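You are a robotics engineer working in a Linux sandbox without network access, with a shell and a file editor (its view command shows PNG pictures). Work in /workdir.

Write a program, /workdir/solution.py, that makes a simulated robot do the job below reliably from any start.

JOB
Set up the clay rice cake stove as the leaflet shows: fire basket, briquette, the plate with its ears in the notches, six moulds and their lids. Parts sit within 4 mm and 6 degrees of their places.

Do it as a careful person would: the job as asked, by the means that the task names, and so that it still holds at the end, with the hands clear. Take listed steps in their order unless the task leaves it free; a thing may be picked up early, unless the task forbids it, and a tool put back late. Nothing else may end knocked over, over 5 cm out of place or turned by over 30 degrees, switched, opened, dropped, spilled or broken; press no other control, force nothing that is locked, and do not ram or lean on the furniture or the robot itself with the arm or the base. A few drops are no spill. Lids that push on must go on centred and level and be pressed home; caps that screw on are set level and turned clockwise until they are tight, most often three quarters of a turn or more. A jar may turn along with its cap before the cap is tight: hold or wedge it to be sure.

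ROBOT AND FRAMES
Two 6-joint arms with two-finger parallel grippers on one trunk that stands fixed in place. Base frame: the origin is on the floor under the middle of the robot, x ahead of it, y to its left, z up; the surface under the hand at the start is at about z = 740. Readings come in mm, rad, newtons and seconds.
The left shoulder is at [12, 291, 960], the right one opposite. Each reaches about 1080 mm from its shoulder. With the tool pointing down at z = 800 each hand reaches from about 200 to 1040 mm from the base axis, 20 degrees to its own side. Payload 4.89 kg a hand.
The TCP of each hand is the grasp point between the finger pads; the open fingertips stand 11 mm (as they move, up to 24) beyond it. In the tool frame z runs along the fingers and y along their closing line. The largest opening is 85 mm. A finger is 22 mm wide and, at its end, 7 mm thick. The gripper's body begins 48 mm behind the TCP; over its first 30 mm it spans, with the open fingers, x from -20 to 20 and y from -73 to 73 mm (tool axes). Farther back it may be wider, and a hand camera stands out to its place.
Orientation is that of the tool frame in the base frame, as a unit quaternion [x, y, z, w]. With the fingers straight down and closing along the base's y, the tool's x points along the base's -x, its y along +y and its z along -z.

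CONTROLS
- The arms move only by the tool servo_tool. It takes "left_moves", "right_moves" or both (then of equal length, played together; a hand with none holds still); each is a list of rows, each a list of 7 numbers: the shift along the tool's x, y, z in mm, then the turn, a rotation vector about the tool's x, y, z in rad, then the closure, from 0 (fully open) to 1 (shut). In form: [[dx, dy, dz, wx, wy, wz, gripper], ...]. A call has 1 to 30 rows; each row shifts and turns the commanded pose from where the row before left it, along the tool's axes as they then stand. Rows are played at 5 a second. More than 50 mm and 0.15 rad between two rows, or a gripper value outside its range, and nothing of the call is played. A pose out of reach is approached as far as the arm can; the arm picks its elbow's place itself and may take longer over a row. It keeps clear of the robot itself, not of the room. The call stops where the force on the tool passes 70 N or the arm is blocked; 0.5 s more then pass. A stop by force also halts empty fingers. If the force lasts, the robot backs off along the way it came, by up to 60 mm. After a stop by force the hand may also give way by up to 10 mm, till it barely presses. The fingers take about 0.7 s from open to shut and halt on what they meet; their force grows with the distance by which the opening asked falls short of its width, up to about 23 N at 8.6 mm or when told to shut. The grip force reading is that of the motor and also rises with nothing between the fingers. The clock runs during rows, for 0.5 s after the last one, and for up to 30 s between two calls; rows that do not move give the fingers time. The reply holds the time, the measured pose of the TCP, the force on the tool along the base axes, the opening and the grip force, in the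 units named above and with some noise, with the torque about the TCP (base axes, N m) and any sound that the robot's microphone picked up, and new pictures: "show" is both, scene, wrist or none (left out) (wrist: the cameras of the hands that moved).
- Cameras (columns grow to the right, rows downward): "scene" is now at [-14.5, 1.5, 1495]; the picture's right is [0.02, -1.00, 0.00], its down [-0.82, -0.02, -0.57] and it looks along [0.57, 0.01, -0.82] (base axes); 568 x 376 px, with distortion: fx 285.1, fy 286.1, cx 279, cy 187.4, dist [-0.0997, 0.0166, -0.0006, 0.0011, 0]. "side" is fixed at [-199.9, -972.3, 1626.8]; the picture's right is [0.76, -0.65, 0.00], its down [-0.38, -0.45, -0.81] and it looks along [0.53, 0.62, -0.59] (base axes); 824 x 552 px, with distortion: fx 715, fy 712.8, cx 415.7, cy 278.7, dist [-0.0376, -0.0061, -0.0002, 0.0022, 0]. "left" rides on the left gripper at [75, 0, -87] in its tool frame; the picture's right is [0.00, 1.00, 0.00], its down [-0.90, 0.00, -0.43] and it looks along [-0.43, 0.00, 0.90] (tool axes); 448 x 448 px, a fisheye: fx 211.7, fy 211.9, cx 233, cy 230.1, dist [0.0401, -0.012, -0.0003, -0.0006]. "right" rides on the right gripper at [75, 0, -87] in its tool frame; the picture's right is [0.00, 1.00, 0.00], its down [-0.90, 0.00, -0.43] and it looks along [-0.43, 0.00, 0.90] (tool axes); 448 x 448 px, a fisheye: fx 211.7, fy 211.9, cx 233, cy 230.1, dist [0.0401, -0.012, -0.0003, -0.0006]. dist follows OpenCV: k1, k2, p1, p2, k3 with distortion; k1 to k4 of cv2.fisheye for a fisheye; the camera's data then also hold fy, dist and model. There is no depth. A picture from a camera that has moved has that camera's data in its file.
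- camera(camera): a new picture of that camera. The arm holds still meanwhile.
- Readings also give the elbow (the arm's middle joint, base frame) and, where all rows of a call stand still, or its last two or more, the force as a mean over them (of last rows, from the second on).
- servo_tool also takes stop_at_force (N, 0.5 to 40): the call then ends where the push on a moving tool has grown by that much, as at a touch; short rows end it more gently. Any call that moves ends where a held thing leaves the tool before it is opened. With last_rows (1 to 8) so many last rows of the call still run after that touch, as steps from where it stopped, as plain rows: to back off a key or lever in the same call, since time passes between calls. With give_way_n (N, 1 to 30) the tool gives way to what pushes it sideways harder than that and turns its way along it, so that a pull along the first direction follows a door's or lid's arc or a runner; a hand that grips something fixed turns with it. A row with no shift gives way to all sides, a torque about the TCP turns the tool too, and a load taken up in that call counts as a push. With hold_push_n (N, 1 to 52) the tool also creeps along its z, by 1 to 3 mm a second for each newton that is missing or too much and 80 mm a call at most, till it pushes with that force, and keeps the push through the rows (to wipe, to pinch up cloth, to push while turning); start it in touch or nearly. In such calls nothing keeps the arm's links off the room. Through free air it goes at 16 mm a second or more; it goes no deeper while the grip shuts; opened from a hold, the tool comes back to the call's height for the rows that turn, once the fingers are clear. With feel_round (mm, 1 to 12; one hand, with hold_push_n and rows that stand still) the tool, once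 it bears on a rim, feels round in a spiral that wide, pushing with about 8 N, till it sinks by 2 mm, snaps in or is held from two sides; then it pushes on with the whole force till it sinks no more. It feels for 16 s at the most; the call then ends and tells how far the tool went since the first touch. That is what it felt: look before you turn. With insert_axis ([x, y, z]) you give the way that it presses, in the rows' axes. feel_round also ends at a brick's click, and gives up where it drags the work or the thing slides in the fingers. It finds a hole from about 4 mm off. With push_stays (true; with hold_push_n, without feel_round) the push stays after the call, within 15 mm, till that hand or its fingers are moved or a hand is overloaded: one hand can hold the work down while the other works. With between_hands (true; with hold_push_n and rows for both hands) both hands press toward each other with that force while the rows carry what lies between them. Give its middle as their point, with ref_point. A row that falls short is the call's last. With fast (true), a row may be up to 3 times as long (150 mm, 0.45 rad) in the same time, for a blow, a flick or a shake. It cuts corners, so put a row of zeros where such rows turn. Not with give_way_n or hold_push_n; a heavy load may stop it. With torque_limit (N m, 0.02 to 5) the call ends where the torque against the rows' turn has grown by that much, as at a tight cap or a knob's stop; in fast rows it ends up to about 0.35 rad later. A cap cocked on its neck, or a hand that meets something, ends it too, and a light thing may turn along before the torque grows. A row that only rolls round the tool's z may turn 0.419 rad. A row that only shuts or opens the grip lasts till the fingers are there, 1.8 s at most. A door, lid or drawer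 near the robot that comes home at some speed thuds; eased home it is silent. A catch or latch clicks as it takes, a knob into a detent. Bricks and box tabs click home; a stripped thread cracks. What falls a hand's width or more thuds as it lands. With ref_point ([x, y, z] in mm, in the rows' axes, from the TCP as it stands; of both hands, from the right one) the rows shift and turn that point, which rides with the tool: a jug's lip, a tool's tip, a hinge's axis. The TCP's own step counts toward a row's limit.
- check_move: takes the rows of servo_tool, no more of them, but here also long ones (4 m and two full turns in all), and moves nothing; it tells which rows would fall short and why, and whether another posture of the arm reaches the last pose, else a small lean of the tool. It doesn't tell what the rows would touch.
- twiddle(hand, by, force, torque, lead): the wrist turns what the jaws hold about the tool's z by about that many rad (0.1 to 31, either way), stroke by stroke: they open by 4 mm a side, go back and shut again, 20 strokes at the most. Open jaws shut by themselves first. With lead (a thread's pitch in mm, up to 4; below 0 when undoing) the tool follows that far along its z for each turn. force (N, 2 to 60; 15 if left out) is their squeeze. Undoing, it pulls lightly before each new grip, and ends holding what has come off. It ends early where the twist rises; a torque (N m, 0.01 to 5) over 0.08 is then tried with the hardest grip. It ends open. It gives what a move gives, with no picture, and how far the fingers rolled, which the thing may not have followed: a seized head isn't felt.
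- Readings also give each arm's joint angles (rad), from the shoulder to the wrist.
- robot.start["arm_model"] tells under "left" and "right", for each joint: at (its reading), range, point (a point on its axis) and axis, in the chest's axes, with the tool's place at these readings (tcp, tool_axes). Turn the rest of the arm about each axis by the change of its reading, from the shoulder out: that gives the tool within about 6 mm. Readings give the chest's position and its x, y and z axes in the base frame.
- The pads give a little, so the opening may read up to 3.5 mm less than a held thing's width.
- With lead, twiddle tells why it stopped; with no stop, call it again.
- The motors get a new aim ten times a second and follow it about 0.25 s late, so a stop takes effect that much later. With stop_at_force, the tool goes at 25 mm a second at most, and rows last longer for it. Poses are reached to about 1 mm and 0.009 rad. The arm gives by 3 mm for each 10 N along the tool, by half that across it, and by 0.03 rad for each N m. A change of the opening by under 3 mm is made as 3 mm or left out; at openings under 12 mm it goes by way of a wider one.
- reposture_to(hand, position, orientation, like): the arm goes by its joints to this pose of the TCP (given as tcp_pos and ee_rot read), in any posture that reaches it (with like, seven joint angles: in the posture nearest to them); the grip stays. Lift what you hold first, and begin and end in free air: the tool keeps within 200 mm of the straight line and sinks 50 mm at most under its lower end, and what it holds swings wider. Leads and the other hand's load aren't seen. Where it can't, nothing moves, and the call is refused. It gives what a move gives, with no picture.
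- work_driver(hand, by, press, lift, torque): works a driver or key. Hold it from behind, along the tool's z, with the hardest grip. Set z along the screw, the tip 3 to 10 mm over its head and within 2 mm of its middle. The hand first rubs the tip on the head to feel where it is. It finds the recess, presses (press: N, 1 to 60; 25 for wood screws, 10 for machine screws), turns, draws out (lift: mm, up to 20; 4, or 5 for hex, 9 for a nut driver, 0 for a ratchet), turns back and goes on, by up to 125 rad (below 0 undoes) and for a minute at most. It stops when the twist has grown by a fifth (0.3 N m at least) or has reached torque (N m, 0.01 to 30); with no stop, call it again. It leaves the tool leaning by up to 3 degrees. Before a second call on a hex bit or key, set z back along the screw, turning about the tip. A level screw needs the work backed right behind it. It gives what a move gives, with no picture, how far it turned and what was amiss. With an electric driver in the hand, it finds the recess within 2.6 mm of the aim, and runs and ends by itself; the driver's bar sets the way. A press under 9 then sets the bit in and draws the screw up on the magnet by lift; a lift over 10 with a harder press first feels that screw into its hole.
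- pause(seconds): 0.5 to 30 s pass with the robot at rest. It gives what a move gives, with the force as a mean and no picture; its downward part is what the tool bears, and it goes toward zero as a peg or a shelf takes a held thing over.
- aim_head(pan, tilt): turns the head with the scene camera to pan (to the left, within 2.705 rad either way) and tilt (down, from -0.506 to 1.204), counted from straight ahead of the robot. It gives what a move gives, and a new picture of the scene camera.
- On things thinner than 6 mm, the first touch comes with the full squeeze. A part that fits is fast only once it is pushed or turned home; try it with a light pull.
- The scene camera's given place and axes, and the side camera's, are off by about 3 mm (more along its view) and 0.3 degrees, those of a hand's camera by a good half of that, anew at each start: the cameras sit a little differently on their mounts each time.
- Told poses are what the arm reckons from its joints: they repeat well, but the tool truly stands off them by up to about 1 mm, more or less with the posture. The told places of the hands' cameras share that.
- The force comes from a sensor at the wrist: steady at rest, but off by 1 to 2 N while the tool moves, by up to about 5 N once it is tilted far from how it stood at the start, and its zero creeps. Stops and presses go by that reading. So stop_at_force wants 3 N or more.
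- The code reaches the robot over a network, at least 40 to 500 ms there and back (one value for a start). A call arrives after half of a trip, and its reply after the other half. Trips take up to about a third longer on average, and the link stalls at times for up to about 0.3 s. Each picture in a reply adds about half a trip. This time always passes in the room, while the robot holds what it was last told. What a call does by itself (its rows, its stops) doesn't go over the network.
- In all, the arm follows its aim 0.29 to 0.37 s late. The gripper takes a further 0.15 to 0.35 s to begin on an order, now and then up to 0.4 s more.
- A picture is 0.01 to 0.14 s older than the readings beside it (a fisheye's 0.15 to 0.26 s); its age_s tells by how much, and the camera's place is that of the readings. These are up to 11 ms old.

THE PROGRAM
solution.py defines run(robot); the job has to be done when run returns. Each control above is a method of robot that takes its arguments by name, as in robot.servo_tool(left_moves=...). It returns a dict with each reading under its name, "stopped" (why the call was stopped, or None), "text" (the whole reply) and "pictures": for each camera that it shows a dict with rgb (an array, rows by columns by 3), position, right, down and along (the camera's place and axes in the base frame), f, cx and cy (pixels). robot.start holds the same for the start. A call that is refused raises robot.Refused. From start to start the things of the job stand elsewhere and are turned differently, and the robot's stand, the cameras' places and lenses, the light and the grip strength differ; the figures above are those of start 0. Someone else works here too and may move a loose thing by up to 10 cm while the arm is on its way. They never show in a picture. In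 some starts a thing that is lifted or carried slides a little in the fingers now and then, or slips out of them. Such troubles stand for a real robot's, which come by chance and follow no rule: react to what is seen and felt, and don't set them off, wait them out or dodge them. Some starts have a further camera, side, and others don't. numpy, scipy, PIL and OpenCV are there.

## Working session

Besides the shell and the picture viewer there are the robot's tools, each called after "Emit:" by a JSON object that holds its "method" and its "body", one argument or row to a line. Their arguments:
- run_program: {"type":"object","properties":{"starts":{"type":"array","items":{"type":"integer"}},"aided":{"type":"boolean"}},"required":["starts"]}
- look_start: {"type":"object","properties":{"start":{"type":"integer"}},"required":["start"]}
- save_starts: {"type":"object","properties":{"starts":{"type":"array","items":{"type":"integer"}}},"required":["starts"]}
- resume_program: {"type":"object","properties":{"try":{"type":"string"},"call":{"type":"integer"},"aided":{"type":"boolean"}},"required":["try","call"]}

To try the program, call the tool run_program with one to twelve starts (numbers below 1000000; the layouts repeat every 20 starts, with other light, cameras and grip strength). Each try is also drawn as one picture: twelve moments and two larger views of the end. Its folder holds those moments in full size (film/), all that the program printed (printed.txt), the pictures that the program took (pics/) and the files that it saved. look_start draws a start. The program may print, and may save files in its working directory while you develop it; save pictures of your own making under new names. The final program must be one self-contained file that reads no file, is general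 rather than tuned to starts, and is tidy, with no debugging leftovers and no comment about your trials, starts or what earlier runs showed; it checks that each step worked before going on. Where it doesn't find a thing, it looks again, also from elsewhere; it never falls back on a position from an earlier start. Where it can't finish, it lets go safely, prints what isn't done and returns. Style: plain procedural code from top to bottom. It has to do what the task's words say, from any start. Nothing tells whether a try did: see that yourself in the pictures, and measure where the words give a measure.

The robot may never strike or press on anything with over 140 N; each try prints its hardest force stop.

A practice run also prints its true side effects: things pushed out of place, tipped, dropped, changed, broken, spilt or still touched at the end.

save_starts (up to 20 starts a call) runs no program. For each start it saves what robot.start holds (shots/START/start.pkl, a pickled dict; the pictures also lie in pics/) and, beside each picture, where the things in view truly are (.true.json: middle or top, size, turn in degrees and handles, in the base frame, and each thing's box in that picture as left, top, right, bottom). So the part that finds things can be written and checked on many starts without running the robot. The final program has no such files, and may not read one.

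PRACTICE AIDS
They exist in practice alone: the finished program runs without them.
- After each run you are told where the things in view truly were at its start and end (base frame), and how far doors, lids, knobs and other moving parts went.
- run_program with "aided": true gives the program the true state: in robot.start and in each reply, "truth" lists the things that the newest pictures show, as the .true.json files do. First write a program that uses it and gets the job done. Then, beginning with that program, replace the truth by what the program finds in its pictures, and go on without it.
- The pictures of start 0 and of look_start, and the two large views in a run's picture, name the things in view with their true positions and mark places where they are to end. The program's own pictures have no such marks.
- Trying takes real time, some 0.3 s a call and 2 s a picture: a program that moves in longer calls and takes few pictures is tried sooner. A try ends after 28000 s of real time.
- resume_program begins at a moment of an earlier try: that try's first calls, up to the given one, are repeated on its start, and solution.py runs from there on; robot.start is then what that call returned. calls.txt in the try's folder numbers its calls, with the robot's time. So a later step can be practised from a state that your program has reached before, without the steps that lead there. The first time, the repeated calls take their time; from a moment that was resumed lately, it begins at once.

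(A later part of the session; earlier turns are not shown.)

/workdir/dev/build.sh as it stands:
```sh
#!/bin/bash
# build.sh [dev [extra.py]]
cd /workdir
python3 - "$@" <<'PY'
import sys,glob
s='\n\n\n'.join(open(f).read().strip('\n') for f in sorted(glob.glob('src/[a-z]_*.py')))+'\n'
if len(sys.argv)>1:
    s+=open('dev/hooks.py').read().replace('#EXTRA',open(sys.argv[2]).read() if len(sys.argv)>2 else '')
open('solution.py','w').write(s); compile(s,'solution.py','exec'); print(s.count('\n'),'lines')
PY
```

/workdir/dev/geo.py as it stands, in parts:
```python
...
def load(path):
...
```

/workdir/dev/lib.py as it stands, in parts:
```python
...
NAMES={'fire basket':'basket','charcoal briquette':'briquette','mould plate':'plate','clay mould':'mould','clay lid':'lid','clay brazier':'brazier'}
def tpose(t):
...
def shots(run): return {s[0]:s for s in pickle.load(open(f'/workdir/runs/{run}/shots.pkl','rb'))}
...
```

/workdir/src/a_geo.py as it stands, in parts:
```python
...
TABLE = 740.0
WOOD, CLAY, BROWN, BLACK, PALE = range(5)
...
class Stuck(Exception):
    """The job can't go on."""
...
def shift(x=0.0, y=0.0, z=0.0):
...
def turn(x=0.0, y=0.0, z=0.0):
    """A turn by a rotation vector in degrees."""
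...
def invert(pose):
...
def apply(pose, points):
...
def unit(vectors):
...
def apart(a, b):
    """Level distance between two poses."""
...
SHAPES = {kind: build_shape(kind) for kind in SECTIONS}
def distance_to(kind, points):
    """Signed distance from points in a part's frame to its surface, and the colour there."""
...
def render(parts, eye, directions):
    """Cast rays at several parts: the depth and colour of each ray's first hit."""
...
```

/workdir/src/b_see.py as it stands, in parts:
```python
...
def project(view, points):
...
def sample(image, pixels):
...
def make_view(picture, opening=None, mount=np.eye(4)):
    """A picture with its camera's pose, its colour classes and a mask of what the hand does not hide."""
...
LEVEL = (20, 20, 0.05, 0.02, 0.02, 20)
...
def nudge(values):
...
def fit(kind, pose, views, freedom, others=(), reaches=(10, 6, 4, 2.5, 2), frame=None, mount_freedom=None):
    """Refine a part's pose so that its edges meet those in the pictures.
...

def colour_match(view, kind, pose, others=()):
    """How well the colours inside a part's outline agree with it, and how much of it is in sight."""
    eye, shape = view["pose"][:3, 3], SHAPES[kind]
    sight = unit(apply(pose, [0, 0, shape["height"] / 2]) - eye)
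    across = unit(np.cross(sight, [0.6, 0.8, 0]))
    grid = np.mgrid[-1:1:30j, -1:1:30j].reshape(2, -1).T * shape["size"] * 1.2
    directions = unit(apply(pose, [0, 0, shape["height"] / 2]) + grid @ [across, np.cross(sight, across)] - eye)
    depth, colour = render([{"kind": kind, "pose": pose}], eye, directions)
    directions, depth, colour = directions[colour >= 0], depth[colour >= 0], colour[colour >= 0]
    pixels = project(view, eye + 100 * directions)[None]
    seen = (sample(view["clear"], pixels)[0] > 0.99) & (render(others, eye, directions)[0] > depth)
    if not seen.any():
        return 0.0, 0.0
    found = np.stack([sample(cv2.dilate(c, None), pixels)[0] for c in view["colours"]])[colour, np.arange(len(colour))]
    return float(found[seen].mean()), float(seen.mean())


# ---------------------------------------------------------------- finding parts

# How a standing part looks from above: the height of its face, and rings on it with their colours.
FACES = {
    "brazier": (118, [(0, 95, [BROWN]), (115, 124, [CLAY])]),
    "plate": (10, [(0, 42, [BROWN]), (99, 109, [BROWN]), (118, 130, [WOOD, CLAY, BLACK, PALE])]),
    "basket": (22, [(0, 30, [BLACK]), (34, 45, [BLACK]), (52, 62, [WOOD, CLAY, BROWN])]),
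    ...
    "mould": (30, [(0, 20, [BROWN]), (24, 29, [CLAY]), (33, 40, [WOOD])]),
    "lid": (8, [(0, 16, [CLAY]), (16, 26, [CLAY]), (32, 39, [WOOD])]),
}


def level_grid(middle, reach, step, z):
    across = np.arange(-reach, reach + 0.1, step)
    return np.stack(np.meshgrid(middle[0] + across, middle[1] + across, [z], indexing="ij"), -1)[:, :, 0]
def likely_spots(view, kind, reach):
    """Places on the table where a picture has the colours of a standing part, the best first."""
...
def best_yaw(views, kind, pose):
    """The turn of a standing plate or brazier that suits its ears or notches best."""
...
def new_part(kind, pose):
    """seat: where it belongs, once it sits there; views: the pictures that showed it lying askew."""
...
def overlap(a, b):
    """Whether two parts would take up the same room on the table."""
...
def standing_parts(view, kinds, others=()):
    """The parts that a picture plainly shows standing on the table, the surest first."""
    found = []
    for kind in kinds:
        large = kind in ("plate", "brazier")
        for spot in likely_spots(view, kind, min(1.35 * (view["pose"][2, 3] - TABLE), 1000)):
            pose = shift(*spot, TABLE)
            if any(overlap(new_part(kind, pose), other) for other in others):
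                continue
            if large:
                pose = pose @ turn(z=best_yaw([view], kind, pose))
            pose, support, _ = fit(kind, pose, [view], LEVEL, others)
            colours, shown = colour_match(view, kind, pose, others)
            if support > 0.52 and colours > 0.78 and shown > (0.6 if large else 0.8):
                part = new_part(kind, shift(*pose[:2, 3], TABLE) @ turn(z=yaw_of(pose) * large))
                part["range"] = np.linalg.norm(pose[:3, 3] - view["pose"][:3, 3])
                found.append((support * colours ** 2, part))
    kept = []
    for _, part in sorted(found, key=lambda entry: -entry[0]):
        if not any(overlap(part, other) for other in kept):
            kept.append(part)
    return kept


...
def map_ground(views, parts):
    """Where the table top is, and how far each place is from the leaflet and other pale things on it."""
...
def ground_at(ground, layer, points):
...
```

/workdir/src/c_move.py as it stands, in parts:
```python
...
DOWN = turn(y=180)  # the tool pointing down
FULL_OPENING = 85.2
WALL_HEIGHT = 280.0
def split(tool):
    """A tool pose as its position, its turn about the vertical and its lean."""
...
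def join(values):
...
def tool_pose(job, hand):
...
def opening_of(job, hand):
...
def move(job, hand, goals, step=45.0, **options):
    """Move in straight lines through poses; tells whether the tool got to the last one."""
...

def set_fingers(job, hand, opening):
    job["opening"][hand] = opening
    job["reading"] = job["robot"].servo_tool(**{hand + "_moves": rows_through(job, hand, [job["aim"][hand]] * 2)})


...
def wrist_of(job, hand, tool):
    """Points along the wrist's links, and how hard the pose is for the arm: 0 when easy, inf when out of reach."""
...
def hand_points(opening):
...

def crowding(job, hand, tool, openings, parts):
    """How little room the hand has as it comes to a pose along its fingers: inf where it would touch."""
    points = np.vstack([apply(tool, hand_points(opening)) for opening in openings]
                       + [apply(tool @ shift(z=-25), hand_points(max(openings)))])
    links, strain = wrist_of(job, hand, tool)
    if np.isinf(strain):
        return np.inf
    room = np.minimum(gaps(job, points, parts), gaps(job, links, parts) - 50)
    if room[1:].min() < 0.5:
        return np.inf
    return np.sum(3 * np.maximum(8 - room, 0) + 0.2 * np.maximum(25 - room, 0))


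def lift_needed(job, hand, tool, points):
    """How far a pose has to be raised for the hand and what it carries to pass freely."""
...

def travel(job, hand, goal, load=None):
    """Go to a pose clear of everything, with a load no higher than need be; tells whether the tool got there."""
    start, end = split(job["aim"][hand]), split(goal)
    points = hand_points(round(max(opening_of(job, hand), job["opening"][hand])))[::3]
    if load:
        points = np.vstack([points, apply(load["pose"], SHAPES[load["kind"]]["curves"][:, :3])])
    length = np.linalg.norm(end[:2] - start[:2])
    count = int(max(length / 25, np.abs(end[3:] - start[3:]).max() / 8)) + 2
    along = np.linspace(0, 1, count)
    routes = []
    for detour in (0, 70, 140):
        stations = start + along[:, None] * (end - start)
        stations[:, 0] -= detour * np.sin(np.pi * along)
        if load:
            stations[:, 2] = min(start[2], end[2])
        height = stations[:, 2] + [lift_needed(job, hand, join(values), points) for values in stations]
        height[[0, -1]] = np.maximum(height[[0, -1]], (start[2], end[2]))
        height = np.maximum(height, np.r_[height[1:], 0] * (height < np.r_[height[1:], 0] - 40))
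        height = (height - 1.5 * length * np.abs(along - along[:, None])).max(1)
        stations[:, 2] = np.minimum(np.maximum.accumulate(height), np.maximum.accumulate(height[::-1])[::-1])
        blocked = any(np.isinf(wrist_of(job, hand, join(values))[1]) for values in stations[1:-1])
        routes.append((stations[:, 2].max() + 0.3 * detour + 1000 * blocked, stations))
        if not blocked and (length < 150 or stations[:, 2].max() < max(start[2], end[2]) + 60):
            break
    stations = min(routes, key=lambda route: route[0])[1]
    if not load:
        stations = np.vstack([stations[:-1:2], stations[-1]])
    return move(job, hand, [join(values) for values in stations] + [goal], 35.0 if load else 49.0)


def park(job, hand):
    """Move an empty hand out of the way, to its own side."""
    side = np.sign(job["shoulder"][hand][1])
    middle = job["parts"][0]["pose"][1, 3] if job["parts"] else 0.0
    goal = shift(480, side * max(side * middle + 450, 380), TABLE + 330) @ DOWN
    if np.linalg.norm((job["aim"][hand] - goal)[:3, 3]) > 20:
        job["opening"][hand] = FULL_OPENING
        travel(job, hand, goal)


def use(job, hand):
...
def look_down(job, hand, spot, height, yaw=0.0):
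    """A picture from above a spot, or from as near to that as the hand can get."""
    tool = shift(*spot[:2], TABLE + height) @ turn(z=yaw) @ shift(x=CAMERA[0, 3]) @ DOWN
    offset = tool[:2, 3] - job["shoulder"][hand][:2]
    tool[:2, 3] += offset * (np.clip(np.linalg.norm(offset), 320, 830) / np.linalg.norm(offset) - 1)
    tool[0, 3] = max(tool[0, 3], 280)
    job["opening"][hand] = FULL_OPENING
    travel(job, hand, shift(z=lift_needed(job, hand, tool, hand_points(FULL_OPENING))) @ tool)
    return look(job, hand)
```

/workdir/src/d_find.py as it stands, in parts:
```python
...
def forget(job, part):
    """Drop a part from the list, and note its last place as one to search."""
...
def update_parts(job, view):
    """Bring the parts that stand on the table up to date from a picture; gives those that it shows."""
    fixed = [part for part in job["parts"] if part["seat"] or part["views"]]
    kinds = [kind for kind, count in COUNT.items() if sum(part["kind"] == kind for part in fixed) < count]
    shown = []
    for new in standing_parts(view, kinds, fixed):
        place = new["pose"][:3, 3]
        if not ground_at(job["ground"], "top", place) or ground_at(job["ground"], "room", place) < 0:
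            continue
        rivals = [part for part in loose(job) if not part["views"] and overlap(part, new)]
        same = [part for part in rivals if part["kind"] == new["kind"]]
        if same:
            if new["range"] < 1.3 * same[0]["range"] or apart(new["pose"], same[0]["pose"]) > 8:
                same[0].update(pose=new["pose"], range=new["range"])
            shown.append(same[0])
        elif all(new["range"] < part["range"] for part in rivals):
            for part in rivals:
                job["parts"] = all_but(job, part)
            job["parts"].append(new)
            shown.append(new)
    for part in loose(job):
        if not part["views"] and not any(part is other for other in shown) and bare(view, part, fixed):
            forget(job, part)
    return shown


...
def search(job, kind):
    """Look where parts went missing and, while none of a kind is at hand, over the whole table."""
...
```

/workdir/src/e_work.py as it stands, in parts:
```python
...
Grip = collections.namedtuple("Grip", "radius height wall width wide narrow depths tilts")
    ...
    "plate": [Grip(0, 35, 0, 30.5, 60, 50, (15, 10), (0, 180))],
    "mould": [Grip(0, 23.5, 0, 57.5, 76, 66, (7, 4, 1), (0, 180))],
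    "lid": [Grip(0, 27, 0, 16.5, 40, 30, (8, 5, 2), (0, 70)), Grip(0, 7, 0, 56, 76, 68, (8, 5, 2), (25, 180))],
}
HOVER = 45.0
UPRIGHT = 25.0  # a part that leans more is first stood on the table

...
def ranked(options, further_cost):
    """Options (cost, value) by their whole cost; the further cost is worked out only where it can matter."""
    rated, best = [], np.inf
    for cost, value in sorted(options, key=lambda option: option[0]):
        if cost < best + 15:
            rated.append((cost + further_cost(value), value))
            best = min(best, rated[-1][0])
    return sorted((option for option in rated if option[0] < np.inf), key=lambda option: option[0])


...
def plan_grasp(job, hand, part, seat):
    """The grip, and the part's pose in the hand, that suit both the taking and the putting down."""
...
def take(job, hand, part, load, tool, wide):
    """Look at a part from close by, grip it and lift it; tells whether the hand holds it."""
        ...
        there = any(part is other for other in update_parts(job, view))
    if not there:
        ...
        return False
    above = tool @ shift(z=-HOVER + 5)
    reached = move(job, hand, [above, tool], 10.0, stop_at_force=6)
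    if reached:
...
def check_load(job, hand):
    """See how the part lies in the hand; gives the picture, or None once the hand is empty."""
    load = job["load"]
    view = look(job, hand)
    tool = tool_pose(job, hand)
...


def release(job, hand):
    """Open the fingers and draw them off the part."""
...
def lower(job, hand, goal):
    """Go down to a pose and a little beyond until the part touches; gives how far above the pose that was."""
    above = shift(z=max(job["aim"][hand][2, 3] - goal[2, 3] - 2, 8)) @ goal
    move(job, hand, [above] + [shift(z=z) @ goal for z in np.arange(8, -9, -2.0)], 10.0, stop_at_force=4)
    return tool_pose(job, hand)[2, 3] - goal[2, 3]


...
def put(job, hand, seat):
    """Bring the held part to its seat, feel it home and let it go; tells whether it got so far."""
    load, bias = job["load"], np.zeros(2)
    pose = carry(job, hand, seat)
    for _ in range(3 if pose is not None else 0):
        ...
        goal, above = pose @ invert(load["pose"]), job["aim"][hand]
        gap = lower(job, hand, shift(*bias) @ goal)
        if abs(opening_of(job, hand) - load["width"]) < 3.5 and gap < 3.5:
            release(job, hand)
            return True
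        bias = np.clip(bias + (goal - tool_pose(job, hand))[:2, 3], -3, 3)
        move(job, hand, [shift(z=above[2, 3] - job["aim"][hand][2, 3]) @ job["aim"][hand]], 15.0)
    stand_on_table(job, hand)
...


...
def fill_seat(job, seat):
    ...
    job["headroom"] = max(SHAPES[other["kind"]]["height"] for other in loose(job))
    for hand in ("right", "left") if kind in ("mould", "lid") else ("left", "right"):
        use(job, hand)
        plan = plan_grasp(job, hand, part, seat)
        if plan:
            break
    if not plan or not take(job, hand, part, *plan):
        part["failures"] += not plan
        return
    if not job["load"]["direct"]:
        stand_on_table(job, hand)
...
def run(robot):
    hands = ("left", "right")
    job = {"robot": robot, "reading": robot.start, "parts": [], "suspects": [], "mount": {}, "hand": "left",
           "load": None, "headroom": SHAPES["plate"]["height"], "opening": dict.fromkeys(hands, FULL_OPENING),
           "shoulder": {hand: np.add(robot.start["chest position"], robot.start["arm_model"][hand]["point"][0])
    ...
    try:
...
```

```bash
cd /workdir && python3 - <<'E'
s=open('src/b_see.py').read()
old=s[s.index('def colour_match'):s.index('# ---------------------------------------------------------------- finding parts')]
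new='''def colour_match(view, kind, pose, others=()):
    """How well a picture's colours fill a part's outline and end at it, and how much of the part is in sight."""
    eye, shape = view["pose"][:3, 3], SHAPES[kind]
    middle = apply(pose, [0, 0, shape["height"] / 2])
    sight = unit(middle - eye)
    across = unit(np.cross(sight, [0.6, 0.8, 0]))
    grid = np.mgrid[-1:1:36j, -1:1:36j].reshape(2, -1).T * shape["size"] * 1.4
    directions = unit(middle + grid @ [across, np.cross(sight, across)] - eye)
    depth, colour = render([{"kind": kind, "pose": pose}], eye, directions)
    inside = colour >= 0
    steps = ndimage.distance_transform_edt(~inside.reshape(36, 36)).ravel()
    pixels = project(view, eye + 100 * directions)[None]
    clear, blocked = sample(view["clear"], pixels)[0] > 0.99, render(others, eye, directions)[0]
    seen = inside & clear & (blocked > depth)
    if not seen.any():
        return 0.0, 0.0
    filled = np.stack([sample(cv2.dilate(c, None), pixels)[0] for c in view["colours"]])[colour[seen], seen]
    around = (steps > 1.5) & (steps < 4) & clear & np.isinf(blocked)
    spilt = sum(sample(view["colours"][c], pixels)[0][around].sum() for c in set(colour[seen])) / (around.sum() + 5)
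    return float(filled.mean() - max(spilt - 0.15, 0)), seen.sum() / inside.sum()


'''
s=s.replace(old,new)
open('src/b_see.py','w').write(s)
E
cd dev; cat >> lib.py <<'E'
def all_views(step=1):
    """(tag, view, truth parts) from the old aided runs, new-format runs and the start pictures"""
    M=pickle.load(open('/workdir/dev/mounts.pkl','rb'))
    def tp(T): return [{'kind':NAMES[t['name']],'pose':tpose(t),'tilt':t['tilt']} for t in T if t['name'] in NAMES]
    for run in ['005_start0','006_start1','006_start9','006_start10']:
        for name,(n,pic,T,p,R,o) in list(shots(run).items())[::step]:
            if p is None or not any(k in name for k in ('hover','after','survey','brazier','done')): continue
            hand='right' if ('mould' in name or 'lid' in name or 'right' in name) else 'left'
            yield run+name,make_view(pic,o,nudge(M[run,hand])),tp(T)
    for s in pickle.load(open('/workdir/runs/009_start0/shots.pkl','rb'))[:12]:
        yield '009_%.0f'%s[0],make_view(s[2],s[5],s[6] if s[6] is not None else np.eye(4)),tp(s[3])
    for k in range(20):
        st=pickle.load(open(f'/workdir/shots/{k}/start.pkl','rb'))
        T=[]
        for f in glob.glob(f'/workdir/shots/{k}/pics/*.true.json'): T+=[t for t in json.load(open(f))['things'] if not any(t['centre']==u['centre'] for u in T)]
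        for h in ('left','right'): yield f'start{k}{h}',make_view(st['pictures'][h],85.2),tp(T)
E
cat > t21.py <<'E'
from lib import *
np.set_printoptions(precision=2,suppress=True,linewidth=200)
R_=[]
for tag,v,TP in all_views():
    B=[t for t in TP if t['kind']=='brazier' or t['pose'][2,3]>745]
    tab=[t for t in TP if abs(t['pose'][2,3]-740)<1 and t['kind']!='brazier']
    for kind in ['plate','basket','briquette','mould','lid']:
        for spot in likely_spots(v,kind,min(1.35*(v['pose'][2,3]-TABLE),1000)):
            pose=shift(*spot,TABLE)
            if any(overlap(new_part(kind,pose),o) for o in B): continue
            if kind=='plate': pose=pose@turn(z=best_yaw([v],kind,pose))
            pose,sup,_=fit(kind,pose,[v],LEVEL,B)
            col,sh=colour_match(v,kind,pose,B)
            e=min([apart(t['pose'],pose) for t in tab if t['kind']==kind]+[999])
            R_.append((tag,kind,e,sup,col,sh,np.linalg.norm(pose[:3,3]-v['pose'][:3,3]),apart(pose,v['pose'])/(v['pose'][2,3]-740),pose[:2,3]))
pickle.dump(R_,open('/tmp/det.pkl','wb'))
E
time python3 t21.py; cat > t22.py <<'E'
import pickle,numpy as np
np.set_printoptions(precision=2,suppress=True,linewidth=200)
R_=pickle.load(open('/tmp/det.pkl','rb'))
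for k in ['plate','basket','briquette','mould','lid']:
    a=[r for r in R_ if r[1]==k and r[5]>(0.6 if k=='plate' else 0.8)]
    t=np.array([r[2:8] for r in a if r[2]<10]); 
    print(k,len(t),'sup',np.percentile(t[:,1],[0,5,50]),'col',np.percentile(t[:,2],[0,5,50]),'pass',np.mean((t[:,1]>.52)&(t[:,2]>.78)))
    for r in a:
        if r[2]<10 and r[7]<0.6 and r[6]<330 and (r[3]<.6 or r[4]<.82): print('   weak',r[0],np.array(r[2:8]),r[8])
    for r in a:
        if r[2]>=10 and r[3]>.5 and r[4]>.7: print('   FP',r[0],np.array(r[2:8]),r[8])
E
python3 t22.py
```

```text
plate 46 sup [0.87 0.88 0.91] col [0.88 0.89 0.93] pass 1.0
basket 30 sup [0.56 0.57 0.82] col [0.81 0.83 0.91] pass 1.0
   FP start7right [999.     0.51   0.76   1.   690.05   1.01] [  354.65 -1015.79]
   FP start15right [999.     0.58   0.78   1.   728.76   1.15] [ 292.51 -970.81]
briquette 39 sup [0.83 0.87 0.93] col [0.7  0.78 0.89] pass 0.9230769230769231
   FP 009_23 [175.33   0.57   0.84   0.99 407.17   0.89] [367.88 236.68]
   FP 009_42 [167.86   0.58   0.83   1.   405.01   0.89] [366.17 229.02]
   FP start0right [987.88   0.55   0.74   1.   712.91   1.16] [ 406.91 -925.59]
   FP start0right [988.66   0.52   0.73   1.   713.5    1.16] [ 406.96 -926.37]
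   FP start4left [163.75   0.62   0.7    1.   479.67   0.43] [330.25 223.62]
   FP start4left [131.89   0.53   0.72   1.   479.34   0.43] [310.33 192.89]
   FP start5left [158.56   0.57   0.73   1.   450.55   0.42] [358.06 285.53]
   FP start5right [201.29   0.58   0.73   0.88 730.43   1.22] [371.82 327.59]
   FP start5right [195.55   0.52   0.74   0.89 727.77   1.22] [358.67 322.52]
   FP start7left [208.4    0.58   0.75   1.   470.94   0.62] [341.87 149.11]
   FP start7left [181.51   0.56   0.76   1.   469.27   0.61] [316.69 125.14]
   FP start9left [208.39   0.62   0.81   1.   517.47   0.64] [377.99 404.15]
   FP start10right [982.78   0.55   0.73   1.   619.98   1.23] [  311.52 -1022.32]
   FP start11left [194.05   0.56   0.78   1.   488.42   0.56] [292.7  248.94]
   FP start13left [171.26   0.63   0.79   0.96 528.59   0.6 ] [275.38 277.26]
   FP start13left [133.46   0.64   0.74   0.82 529.64   0.61] [266.06 239.23]
   FP start14left [187.73   0.64   0.71   1.   491.59   0.49] [337.62 255.3 ]
   FP start15right [999.     0.51   0.77   1.   730.25   1.16] [ 308.2  -974.73]
   FP start16left [130.36   0.54   0.73   1.   490.24   0.47] [331.81 251.  ]
   FP start18left [263.64   0.54   0.75   1.   522.3    0.6 ] [420.88 431.55]
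   FP start19left [138.28   0.51   0.77   1.   515.47   0.58] [290.09 273.34]
   FP start19right [137.48   0.69   0.85   0.82 733.3    1.13] [285.56 272.99]
mould 364 sup [0.45 0.56 0.72] col [0.58 0.78 0.84] pass 0.9423076923076923
   FP start10right [ 11.03   0.64   0.79   1.   533.28   0.93] [ 540.35 -247.41]
lid 499 sup [0.55 0.71 0.89] col [0.96 0.99 0.99] pass 1.0
   weak 006_start10lid1_hover [  1.07   0.59   0.99   1.   187.97   0.29] [ 268.91 -404.55]
   FP 006_start1mould_done [ 10.12   0.77   0.97   0.89 495.22   1.2 ] [ 673.74 -384.26]
   FP 006_start9survey_left [119.36   0.53   0.83   0.99 649.13   1.33] [ 458.61 -126.38]
   FP 009_69 [132.64   0.58   0.78   1.   613.45   1.22] [ 701.67 -409.62]
   FP start0left [132.11   0.58   0.81   1.   730.5    1.17] [ 699.94 -411.18]
   FP start0left [ 87.49   0.59   0.79   1.   701.28   1.08] [ 430.57 -416.99]
   FP start0left [104.17   0.61   0.71   1.   612.12   0.81] [ 649.55 -248.17]
   FP start1left [ 86.31   0.58   0.84   1.   643.3    1.35] [ 693.72 -310.73]
   FP start1left [ 97.82   0.57   0.79   0.84 599.6    1.21] [ 744.25 -214.27]
   FP start2left [130.1    0.64   0.92   1.   717.32   1.19] [ 598.89 -486.97]
   FP start2left [122.06   0.5    0.81   1.   655.03   1.01] [ 709.71 -321.27]
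   FP start4left [276.39   0.59   0.86   1.   629.57   1.02] [ 683.85 -298.2 ]
   FP start4left [ 99.14   0.57   0.72   1.   636.14   1.04] [ 513.13 -356.3 ]
   FP start5left [208.38   0.6    0.84   1.   667.27   1.26] [ 652.36 -317.13]
   FP start5left [310.48   0.55   0.86   1.   667.66   1.26] [ 756.2  -273.08]
   FP start5left [123.58   0.58   0.73   1.   584.15   0.99] [ 576.48 -221.29]
   FP start5right [304.94   0.62   0.74   1.   562.81   0.69] [ 753.79 -261.72]
   FP start5right [230.01   0.64   0.76   1.   550.1    0.65] [694.01 -88.76]
   FP start6left [401.88   0.59   0.93   1.   797.65   1.32] [ 819.34 -391.84]
   FP start6left [187.97   0.58   0.87   1.   742.5    1.17] [ 601.67 -410.95]
   FP start6left [134.82   0.73   0.72   1.   652.31   0.91] [ 538.27 -296.25]
   FP start6right [406.85   0.5    0.71   1.   554.59   1.06] [ 824.7  -382.04]
   FP start7left [120.79   0.58   0.74   1.   624.61   1.2 ] [ 488.37 -534.39]
   FP start8left [172.57   0.51   0.82   1.   653.67   1.23] [ 681.79 -310.74]
   FP start9left [183.22   0.59   0.91   1.   694.21   1.24] [ 746.65 -325.37]
   FP start9left [120.45   0.6    0.84   1.   639.23   1.08] [ 770.71 -219.2 ]
   FP start9left [139.9    0.57   0.72   1.   586.72   0.91] [ 651.01 -210.24]
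   FP start9right [117.24   0.74   0.73   1.   537.96   0.62] [ 778.35 -218.16]
   FP start9right [189.37   0.65   0.71   1.   527.51   0.57] [ 752.19 -322.03]
   FP start9right [199.87   0.79   0.71   1.   514.09   0.51] [615.79 -53.81]
   FP start10left [117.38   0.61   0.85   1.   666.22   1.07] [ 569.21 -490.71]
   FP start10left [106.59   0.67   0.7    1.   618.26   0.92] [ 465.37 -448.56]
   FP start10left [107.26   0.63   0.71   1.   555.59   0.7 ] [ 460.1  -348.11]
   FP start10right [ 10.25   0.9    0.99   1.   469.47   0.67] [ 353.52 -282.24]
   FP start10right [ 11.65   0.85   0.99   1.   538.8    0.95] [ 276.59 -173.64]
   FP start10right [192.28   0.52   0.77   1.   537.47   0.94] [ 544.  -242.5]
   FP start11left [141.97   0.61   0.86   1.   677.65   1.24] [ 417.07 -428.27]
   FP start11left [156.81   0.73   0.71   1.   569.85   0.89] [ 647.86 -242.31]
   FP start12right [274.87   0.52   0.73   1.   517.42   0.79] [ 807.71 -239.38]
   FP start13left [140.79   0.57   0.89   1.   724.67   1.25] [ 703.53 -334.82]
   FP start14left [195.41   0.57   0.88   1.   692.15   1.21] [ 687.49 -400.1 ]
   FP start14left [173.62   0.58   0.81   1.   624.64   1.  ] [ 732.53 -271.39]
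   FP start15left [255.1    0.5    0.91   1.   734.44   1.35] [ 602.55 -516.04]
   FP start15right [215.27   0.61   0.78   0.92 601.57   0.77] [ 690.77 -252.6 ]
   FP start15right [118.06   0.65   0.74   1.   562.91   0.62] [ 571.54 -207.29]
   FP start16left [346.21   0.55   0.79   1.   625.27   0.99] [ 752.12 -242.39]
   FP start17left [157.22   0.59   0.84   1.   643.84   1.26] [ 697.5  -312.82]
   FP start17left [ 98.95   0.64   0.74   1.   550.46   0.94] [ 680.29 -176.36]
   FP start17right [290.19   0.55   0.7    1.   535.95   0.63] [ 843.75 -334.37]
   FP start18left [213.8    0.59   0.91   1.   734.76   1.3 ] [ 629.42 -379.01]
   FP start18left [238.32   0.52   0.9    1.   705.54   1.21] [ 802.32 -285.53]
   FP start18left [118.94   0.54   0.82   1.   673.11   1.12] [ 471.52 -297.87]
   FP start18right [131.42   0.9    0.71   1.   532.93   0.66] [709.52 -34.59]
   FP start19left [207.14   0.55   0.9    1.   690.63   1.19] [ 567.93 -427.16]
   FP start19left [322.58   0.57   0.85   1.   663.9    1.11] [ 689.84 -351.09]
   FP start19left [139.11   0.87   0.71   1.   534.29   0.66] [ 563.28 -189.48]
real	2m9.597s
user	2m7.707s
sys	0m1.756s
```

```bash
cd /workdir && python3 - <<'E'
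def sub(f,a,b):
    s=open(f).read(); assert s.count(a)==1,(f,a,s.count(a)); open(f,'w').write(s.replace(a,b))
B,C,D,W='src/b_see.py','src/c_move.py','src/d_find.py','src/e_work.py'
sub(B,'''    "lid": (8, [(0, 16, [CLAY]), (16, 26, [CLAY]), (32, 39, [WOOD])]),
}
''','''    "lid": (8, [(0, 16, [CLAY]), (16, 26, [CLAY]), (32, 39, [WOOD])]),
}
# The least share of its edges, of its colours and of its outline that has to show.
PROOF = {"brazier": (0.52, 0.7, 0.6), "plate": (0.65, 0.78, 0.6), "basket": (0.52, 0.76, 0.8),
         "briquette": (0.73, 0.65, 0.8), "mould": (0.52, 0.7, 0.8), "lid": (0.55, 0.93, 0.8)}
''')
sub(B,'''            if support > 0.52 and colours > 0.78 and shown > (0.6 if large else 0.8):''','''            if np.all(np.greater((support, colours, shown), PROOF[kind])):''')
sub(D,'''        if not ground_at(job["ground"], "top", place) or ground_at(job["ground"], "room", place) < 0:
            continue''','''        if new["range"] > 620 or min(ground_at(job["ground"], layer, place) for layer in ("inland", "room")) <= 0:
            continue''')
s=open(C).read()
old=s[s.index('def travel'):s.index('def park')]
new='''def route(job, hand, goal, load):
    """Poses on a way to the goal that is clear of everything and, with a load, no higher than need be."""
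    start, end = split(job["aim"][hand]), split(goal)
    points = hand_points(round(max(opening_of(job, hand), job["opening"][hand])))[::3]
    if load:
        points = np.vstack([points, apply(load["pose"], SHAPES[load["kind"]]["curves"][:, :3])])
    length = np.linalg.norm(end[:2] - start[:2])
    along = np.linspace(0, 1, 2 * int(max(length / 44, np.abs(end[3:] - start[3:]).max() / 8)) + 3)
    routes = []
    for detour in (0, 70, 140):
        stations = start + along[:, None] * (end - start)
        stations[:, 0] -= detour * np.sin(np.pi * along)
        if load:
            stations[:, 2] = min(start[2], end[2])
        lifts = np.array([lift_needed(job, hand, join(values), points) for values in stations])
        needed = np.where(lifts > 0, stations[:, 2] + lifts + (0 if load else 15), 0)
        height = np.maximum(stations[:, 2], ndimage.maximum_filter1d(needed, 5 if load else 7))
        height[[0, -1]] = np.maximum(height[[0, -1]], (start[2], end[2]))
        height = (height - 1.2 * length * np.abs(along - along[:, None])).max(1)
        stations[:, 2] = np.minimum(np.maximum.accumulate(height), np.maximum.accumulate(height[::-1])[::-1])
        blocked = any(np.isinf(wrist_of(job, hand, join(values))[1]) for values in stations[1:-1])
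        routes.append((stations[:, 2].max() + 0.3 * detour + 1000 * blocked, stations))
        if not blocked and (length < 150 or stations[:, 2].max() < max(start[2], end[2]) + 60):
            break
    stations = min(routes, key=lambda entry: entry[0])[1]
    poses = [join(values) for values in stations[::1 if load else 2]]
    # The arm cuts corners, so it rests for a row above each end of the way.
    rise = [poses[0]] * 2 * bool(stations[0, 2] > start[2] + 1)
    fall = [poses[-1], goal] * bool(stations[-1, 2] > end[2] + 1)
    return rise + poses[1:] + fall


def travel(job, hand, goal, load=None):
    """Go to a pose; tells whether the tool got there. After a bump it draws back upward."""
    if move(job, hand, route(job, hand, goal, load), 35.0 if load else 49.0):
        return True
    if "force" in (job["reading"]["stopped"] or "") or np.linalg.norm(job["reading"][hand + "_contact_force"]) > 15:
        move(job, hand, [shift(z=70) @ job["aim"][hand]], 20.0)
        job["bumps"] += 1
        job["stove moved"] = True
        if job["bumps"] == 3:
            raise Stuck("the hand keeps meeting something in its way")
    return False


'''
sub(C,old,new)
sub(C,'''def set_fingers(''','''def corrected(job, hand, pose):
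    """What to aim at to reach a pose close by, given how far the tool now stands off its aim."""
    return shift(*(job["aim"][hand] - tool_pose(job, hand))[:3, 3]) @ pose


def set_fingers(''')
sub(W,'''"mould": [Grip(0, 23.5, 0, 57.5, 76, 66, (7, 4, 1), (0, 180))],''','''"mould": [Grip(0, 23.5, 0, 57.5, 76, 66, (6, 3, 1), (0, 180))],''')
sub(W,'''HOVER = 45.0
''','''# A part that touches higher than this above its seat has met a rim.
PLAY = {"basket": 3.5, "briquette": 8.0, "plate": 7.0, "mould": 6.5, "lid": 3.5}
HOVER = 45.0
''')
sub(W,'''    above = tool @ shift(z=-HOVER + 5)
''','''    tool = corrected(job, hand, tool)
    above = tool @ shift(z=-HOVER + 5)
''')
sub(W,'''        gap = lower(job, hand, shift(*bias) @ goal)
        if abs(opening_of(job, hand) - load["width"]) < 3.5 and gap < 3.5:
            release(job, hand)
            return True
        bias = np.clip(bias + (goal - tool_pose(job, hand))[:2, 3], -3, 3)
''','''        gap = lower(job, hand, goal)
        if abs(opening_of(job, hand) - load["width"]) < 3.5 and gap < PLAY[load["kind"]]:
            release(job, hand)
            return True
''')
sub(W,'''    load, bias = job["load"], np.zeros(2)
''','''    load = job["load"]
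''')
sub(W,'''    above = shift(z=max(job["aim"][hand][2, 3] - goal[2, 3] - 2, 8)) @ goal
    move(job, hand, [above] + [shift(z=z) @ goal for z in np.arange(8, -9, -2.0)], 10.0, stop_at_force=4)
''','''    aim = corrected(job, hand, goal)
    above = shift(z=max(job["aim"][hand][2, 3] - aim[2, 3] - 2, 8)) @ aim
    move(job, hand, [above] + [shift(z=z) @ aim for z in np.arange(8, -9, -2.0)], 10.0, stop_at_force=4)
''')
sub(W,'''    for hand in ("right", "left") if kind in ("mould", "lid") else ("left", "right"):
        use(job, hand)
        plan = plan_grasp(job, hand, part, seat)
        if plan:
            break
    if not plan or not take(job, hand, part, *plan):
        part["failures"] += not plan
        return
''','''    hands = ("right", "left") if (kind in ("mould", "lid")) != (part["failures"] % 3 == 2) else ("left", "right")
    if 520 < part["range"] < np.inf:
        use(job, hands[0])
        if not any(part is other for other in update_parts(job, look_down(job, hands[0], part["pose"][:3, 3], 200))):
            forget(job, part)
            return
    for hand in hands:
        use(job, hand)
        plan = plan_grasp(job, hand, part, seat)
        if plan:
            break
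    if not plan or not take(job, hand, part, *plan):
        part["failures"] += 1
        return
''')
sub(W,'''"hand": "left",
           "load": None,''','''"hand": "left",
           "bumps": 0, "load": None,''')
E
cd dev; cat > t23.py <<'E'
from lib import *
import cProfile,pstats
np.set_printoptions(precision=0,suppress=True,linewidth=200)
S=pickle.load(open('../runs/009_start0/shots.pkl','rb'))
views=[make_view(s[2],s[5]) for s in S[:10]]
s=[s for s in S if s[0]<292][-1]
parts=[dict(p,views=[]) for p in s[7]]
class R:
    def check_move(self,**k): return {'text':'every row is in reach'}
job={'robot':R(),'parts':parts,'shoulder':{'left':np.array([60,420,960.]),'right':np.array([60,-420,960.])},'aim':{'right':s[4]},'opening':{'right':76},'reading':{'right_opening':85},'headroom':35,'ground':map_ground(views,parts)}
t=time.time()
for p in route(job,'right',shift(650,-243,820.7)@DOWN,None): print(split(p))
print(time.time()-t)
part=[p for p in parts if p['kind']=='mould' and not p['seat']][0]
cProfile.run("plan=plan_grasp(job,'right',part,('mould',1))",'/tmp/p'); pstats.Stats('/tmp/p').sort_stats('cumtime').print_stats(14)
E
python3 t23.py
```

```text
[455. 202. 912.  -0.   0.   0.   0.]
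[455. 202. 912.  -0.   0.   0.   0.]
[471. 165. 912.  -0.   0.   0.   0.]
[488. 128. 912.  -0.   0.   0.   0.]
[504.  90. 912.  -0.   0.   0.   0.]
[520.  53. 937.  -0.   0.   0.   0.]
[536.  16. 937.  -0.   0.   0.   0.]
[553. -21. 937.  -0.   0.   0.   0.]
[569. -58. 937.  -0.   0.   0.   0.]
[585. -95. 923.  -0.   0.   0.   0.]
[ 601. -132.  904.   -0.    0.    0.    0.]
[ 618. -169.  904.   -0.    0.    0.    0.]
[ 634. -206.  877.   -0.    0.    0.    0.]
[ 650. -243.  828.    0.    0.   -0.    0.]
[ 650. -243.  828.    0.    0.   -0.    0.]
[ 650. -243.  821.    0.    0.   -0.    0.]
0.14166545867919922
Fri Dec 25 20:20:00 2026    /tmp/p

         2460917 function calls (2460890 primitive calls) in 5.878 seconds

   Ordered by: cumulative time
   List reduced from 170 to 14 due to restriction <14>

   ncalls  tottime  percall  cumtime  percall filename:lineno(function)
        1    0.000    0.000    5.878    5.878 {built-in method builtins.exec}
        1    0.001    0.001    5.878    5.878 <string>:1(<module>)
        1    0.008    0.008    5.877    5.877 /workdir/src/e_work.py:79(plan_grasp)
     28/1    0.004    0.000    5.674    5.674 /workdir/src/e_work.py:52(ranked)
      553    0.004    0.000    5.671    0.010 /workdir/src/e_work.py:107(further_cost)
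     1006    0.028    0.000    5.332    0.005 /workdir/src/c_move.py:123(crowding)
     2012    0.788    0.000    4.800    0.002 /workdir/src/c_move.py:109(gaps)
       27    0.007    0.000    2.959    0.110 /workdir/src/e_work.py:62(placings)
      453    0.003    0.000    2.632    0.006 /workdir/src/e_work.py:75(<lambda>)
    53320    1.355    0.000    1.355    0.000 {method 'reduce' of 'numpy.ufunc' objects}
    30201    0.963    0.000    1.195    0.000 /workdir/src/a_geo.py:143(distance_to)
     2518    0.088    0.000    0.855    0.000 /workdir/src/c_move.py:84(wrist_of)
    38297    0.774    0.000    0.783    0.000 /workdir/src/a_geo.py:63(apply)
```

```bash
cd /workdir && cat > dev/sub.py <<'E'
A,B,C,D,W=['/workdir/src/'+f for f in ('a_geo.py','b_see.py','c_move.py','d_find.py','e_work.py')]
def sub(f,a,b):
    s=open(f).read(); assert s.count(a)==1,(f,a,s.count(a)); open(f,'w').write(s.replace(a,b))
def subdef(f,name,new):
    """replace the top-level def `name` by new text"""
    import re
    s=open(f).read(); i=s.index('\ndef '+name+'(')+1
    m=re.search(r'\n\n\n',s[i:]); j=i+m.start() if m else len(s.rstrip('\n'))
    open(f,'w').write(s[:i]+new.strip('\n')+s[j:])
E
cd dev; python3 - <<'E'
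from sub import *
subdef(C,'gaps','''
def gaps(job, points, parts, horizon):
    """The least distance from points to the leaflet and its like, to the table and to each part, up to a horizon."""
    height = points[:, 2] - TABLE
    found = [np.maximum(ground_at(job["ground"], "room", points), height - WALL_HEIGHT).min(), height.min()]
    for part in parts:
        shape = SHAPES[part["kind"]]
        offsets = points - apply(part["pose"], [0, 0, shape["height"] / 2])
        near = points[np.einsum("ij,ij->i", offsets, offsets) < (shape["size"] + horizon) ** 2]
        if len(near):
            found.append(distance_to(part["kind"], apply(invert(part["pose"]), near))[0].min())
    return np.minimum(found, horizon)
''')
subdef(C,'crowding','''
def crowding(job, hand, tool, openings, parts):
    """How little room the hand has as it comes to a pose along its fingers: inf where it would touch."""
    links, strain = wrist_of(job, hand, tool)
    if np.isinf(strain):
        return np.inf
    points = [hand_points(opening) for opening in openings] + [hand_points(max(openings))[::2] - [0, 0, 25]]
    room = gaps(job, apply(tool, np.vstack(points)), parts, 25)
    room[0] = min(room[0], gaps(job, links, [], 75)[0] - 50)
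    if room[1:].min() < 0.5 or gaps(job, links, parts, 55)[1:].min() < 51:
        return np.inf
    return np.sum(3 * np.maximum(8 - room, 0) + 0.2 * (25 - room))
''')
subdef(C,'lift_needed','''
def lift_needed(job, hand, tool, points, margin):
    """How far a pose has to be raised for the hand and what it carries to pass freely."""
    links = wrist_of(job, hand, tool)[0]
    points = apply(tool, points)
    lowest = max(TABLE + job["headroom"] + margin - points[:, 2].min(), 0)
    for lift in np.arange(lowest, lowest + 400, 6):
        if gaps(job, points + [0, 0, lift], job["parts"], margin).min() >= margin:
            if not len(links) or gaps(job, links + [0, 0, lift], job["parts"], 60).min() >= 60:
                break
    return lift
''')
sub(C,'''lift_needed(job, hand, join(values), points) for values in stations])
        needed = np.where(lifts > 0, stations[:, 2] + lifts + (0 if load else 15), 0)
''','''lift_needed(job, hand, join(values), points, 16 if load else 35) for values in stations])
        needed = np.where(lifts > 0, stations[:, 2] + lifts, 0)
''')
sub(C,'lift_needed(job, hand, tool, hand_points(FULL_OPENING))','lift_needed(job, hand, tool, hand_points(FULL_OPENING), 14)')
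sub(W,'if cost < best + 15:','if cost < best:')
E
python3 t23.py
```

```text
[455. 202. 920.  -0.   0.   0.   0.]
[455. 202. 920.  -0.   0.   0.   0.]
[453. 165. 920.  -0.   0.   0.   0.]
[453. 128. 920.  -0.   0.   0.   0.]
[454.  90. 921.  -0.   0.   0.   0.]
[460.  53. 921.  -0.   0.   0.   0.]
[469.  16. 921.  -0.   0.   0.   0.]
[483. -21. 921.  -0.   0.   0.   0.]
[501. -58. 921.  -0.   0.   0.   0.]
[524. -95. 922.  -0.   0.   0.   0.]
[ 552. -132.  922.   -0.    0.    0.    0.]
[ 583. -169.  922.   -0.    0.    0.    0.]
[ 616. -206.  913.   -0.    0.    0.    0.]
[ 650. -243.  880.    0.    0.   -0.    0.]
[ 650. -243.  880.    0.    0.   -0.    0.]
[ 650. -243.  821.    0.    0.   -0.    0.]
0.26140809059143066
Fri Dec 25 20:20:43 2026    /tmp/p

         905420 function calls (905403 primitive calls) in 1.443 seconds

   Ordered by: cumulative time
   List reduced from 171 to 14 due to restriction <14>

   ncalls  tottime  percall  cumtime  percall filename:lineno(function)
        1    0.000    0.000    1.443    1.443 {built-in method builtins.exec}
        1    0.001    0.001    1.443    1.443 <string>:1(<module>)
        1    0.008    0.008    1.442    1.442 /workdir/src/e_work.py:79(plan_grasp)
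     18/1    0.001    0.000    1.244    1.244 /workdir/src/e_work.py:52(ranked)
      241    0.001    0.000    1.243    0.005 /workdir/src/e_work.py:107(further_cost)
      509    0.014    0.000    1.038    0.002 /workdir/src/c_move.py:122(crowding)
       17    0.004    0.000    0.830    0.049 /workdir/src/e_work.py:62(placings)
     1382    0.261    0.000    0.822    0.001 /workdir/src/c_move.py:109(gaps)
      268    0.001    0.000    0.630    0.002 /workdir/src/e_work.py:75(<lambda>)
     1661    0.050    0.000    0.492    0.000 /workdir/src/c_move.py:84(wrist_of)
    13095    0.262    0.000    0.262    0.000 {built-in method numpy._core._multiarray_umath.c_einsum}
     1663    0.039    0.000    0.176    0.000 /workdir/src/c_move.py:9(split)
     1199    0.136    0.000    0.155    0.000 /workdir/src/a_geo.py:143(distance_to)
```

```bash
cd /workdir/dev; python3 - <<'E'
from sub import *
sub(C,'if not blocked and (length < 150 or','if not blocked and (not load or length < 150 or')
E
cd ..; dev/build.sh dev
```

```text
1470 lines
```

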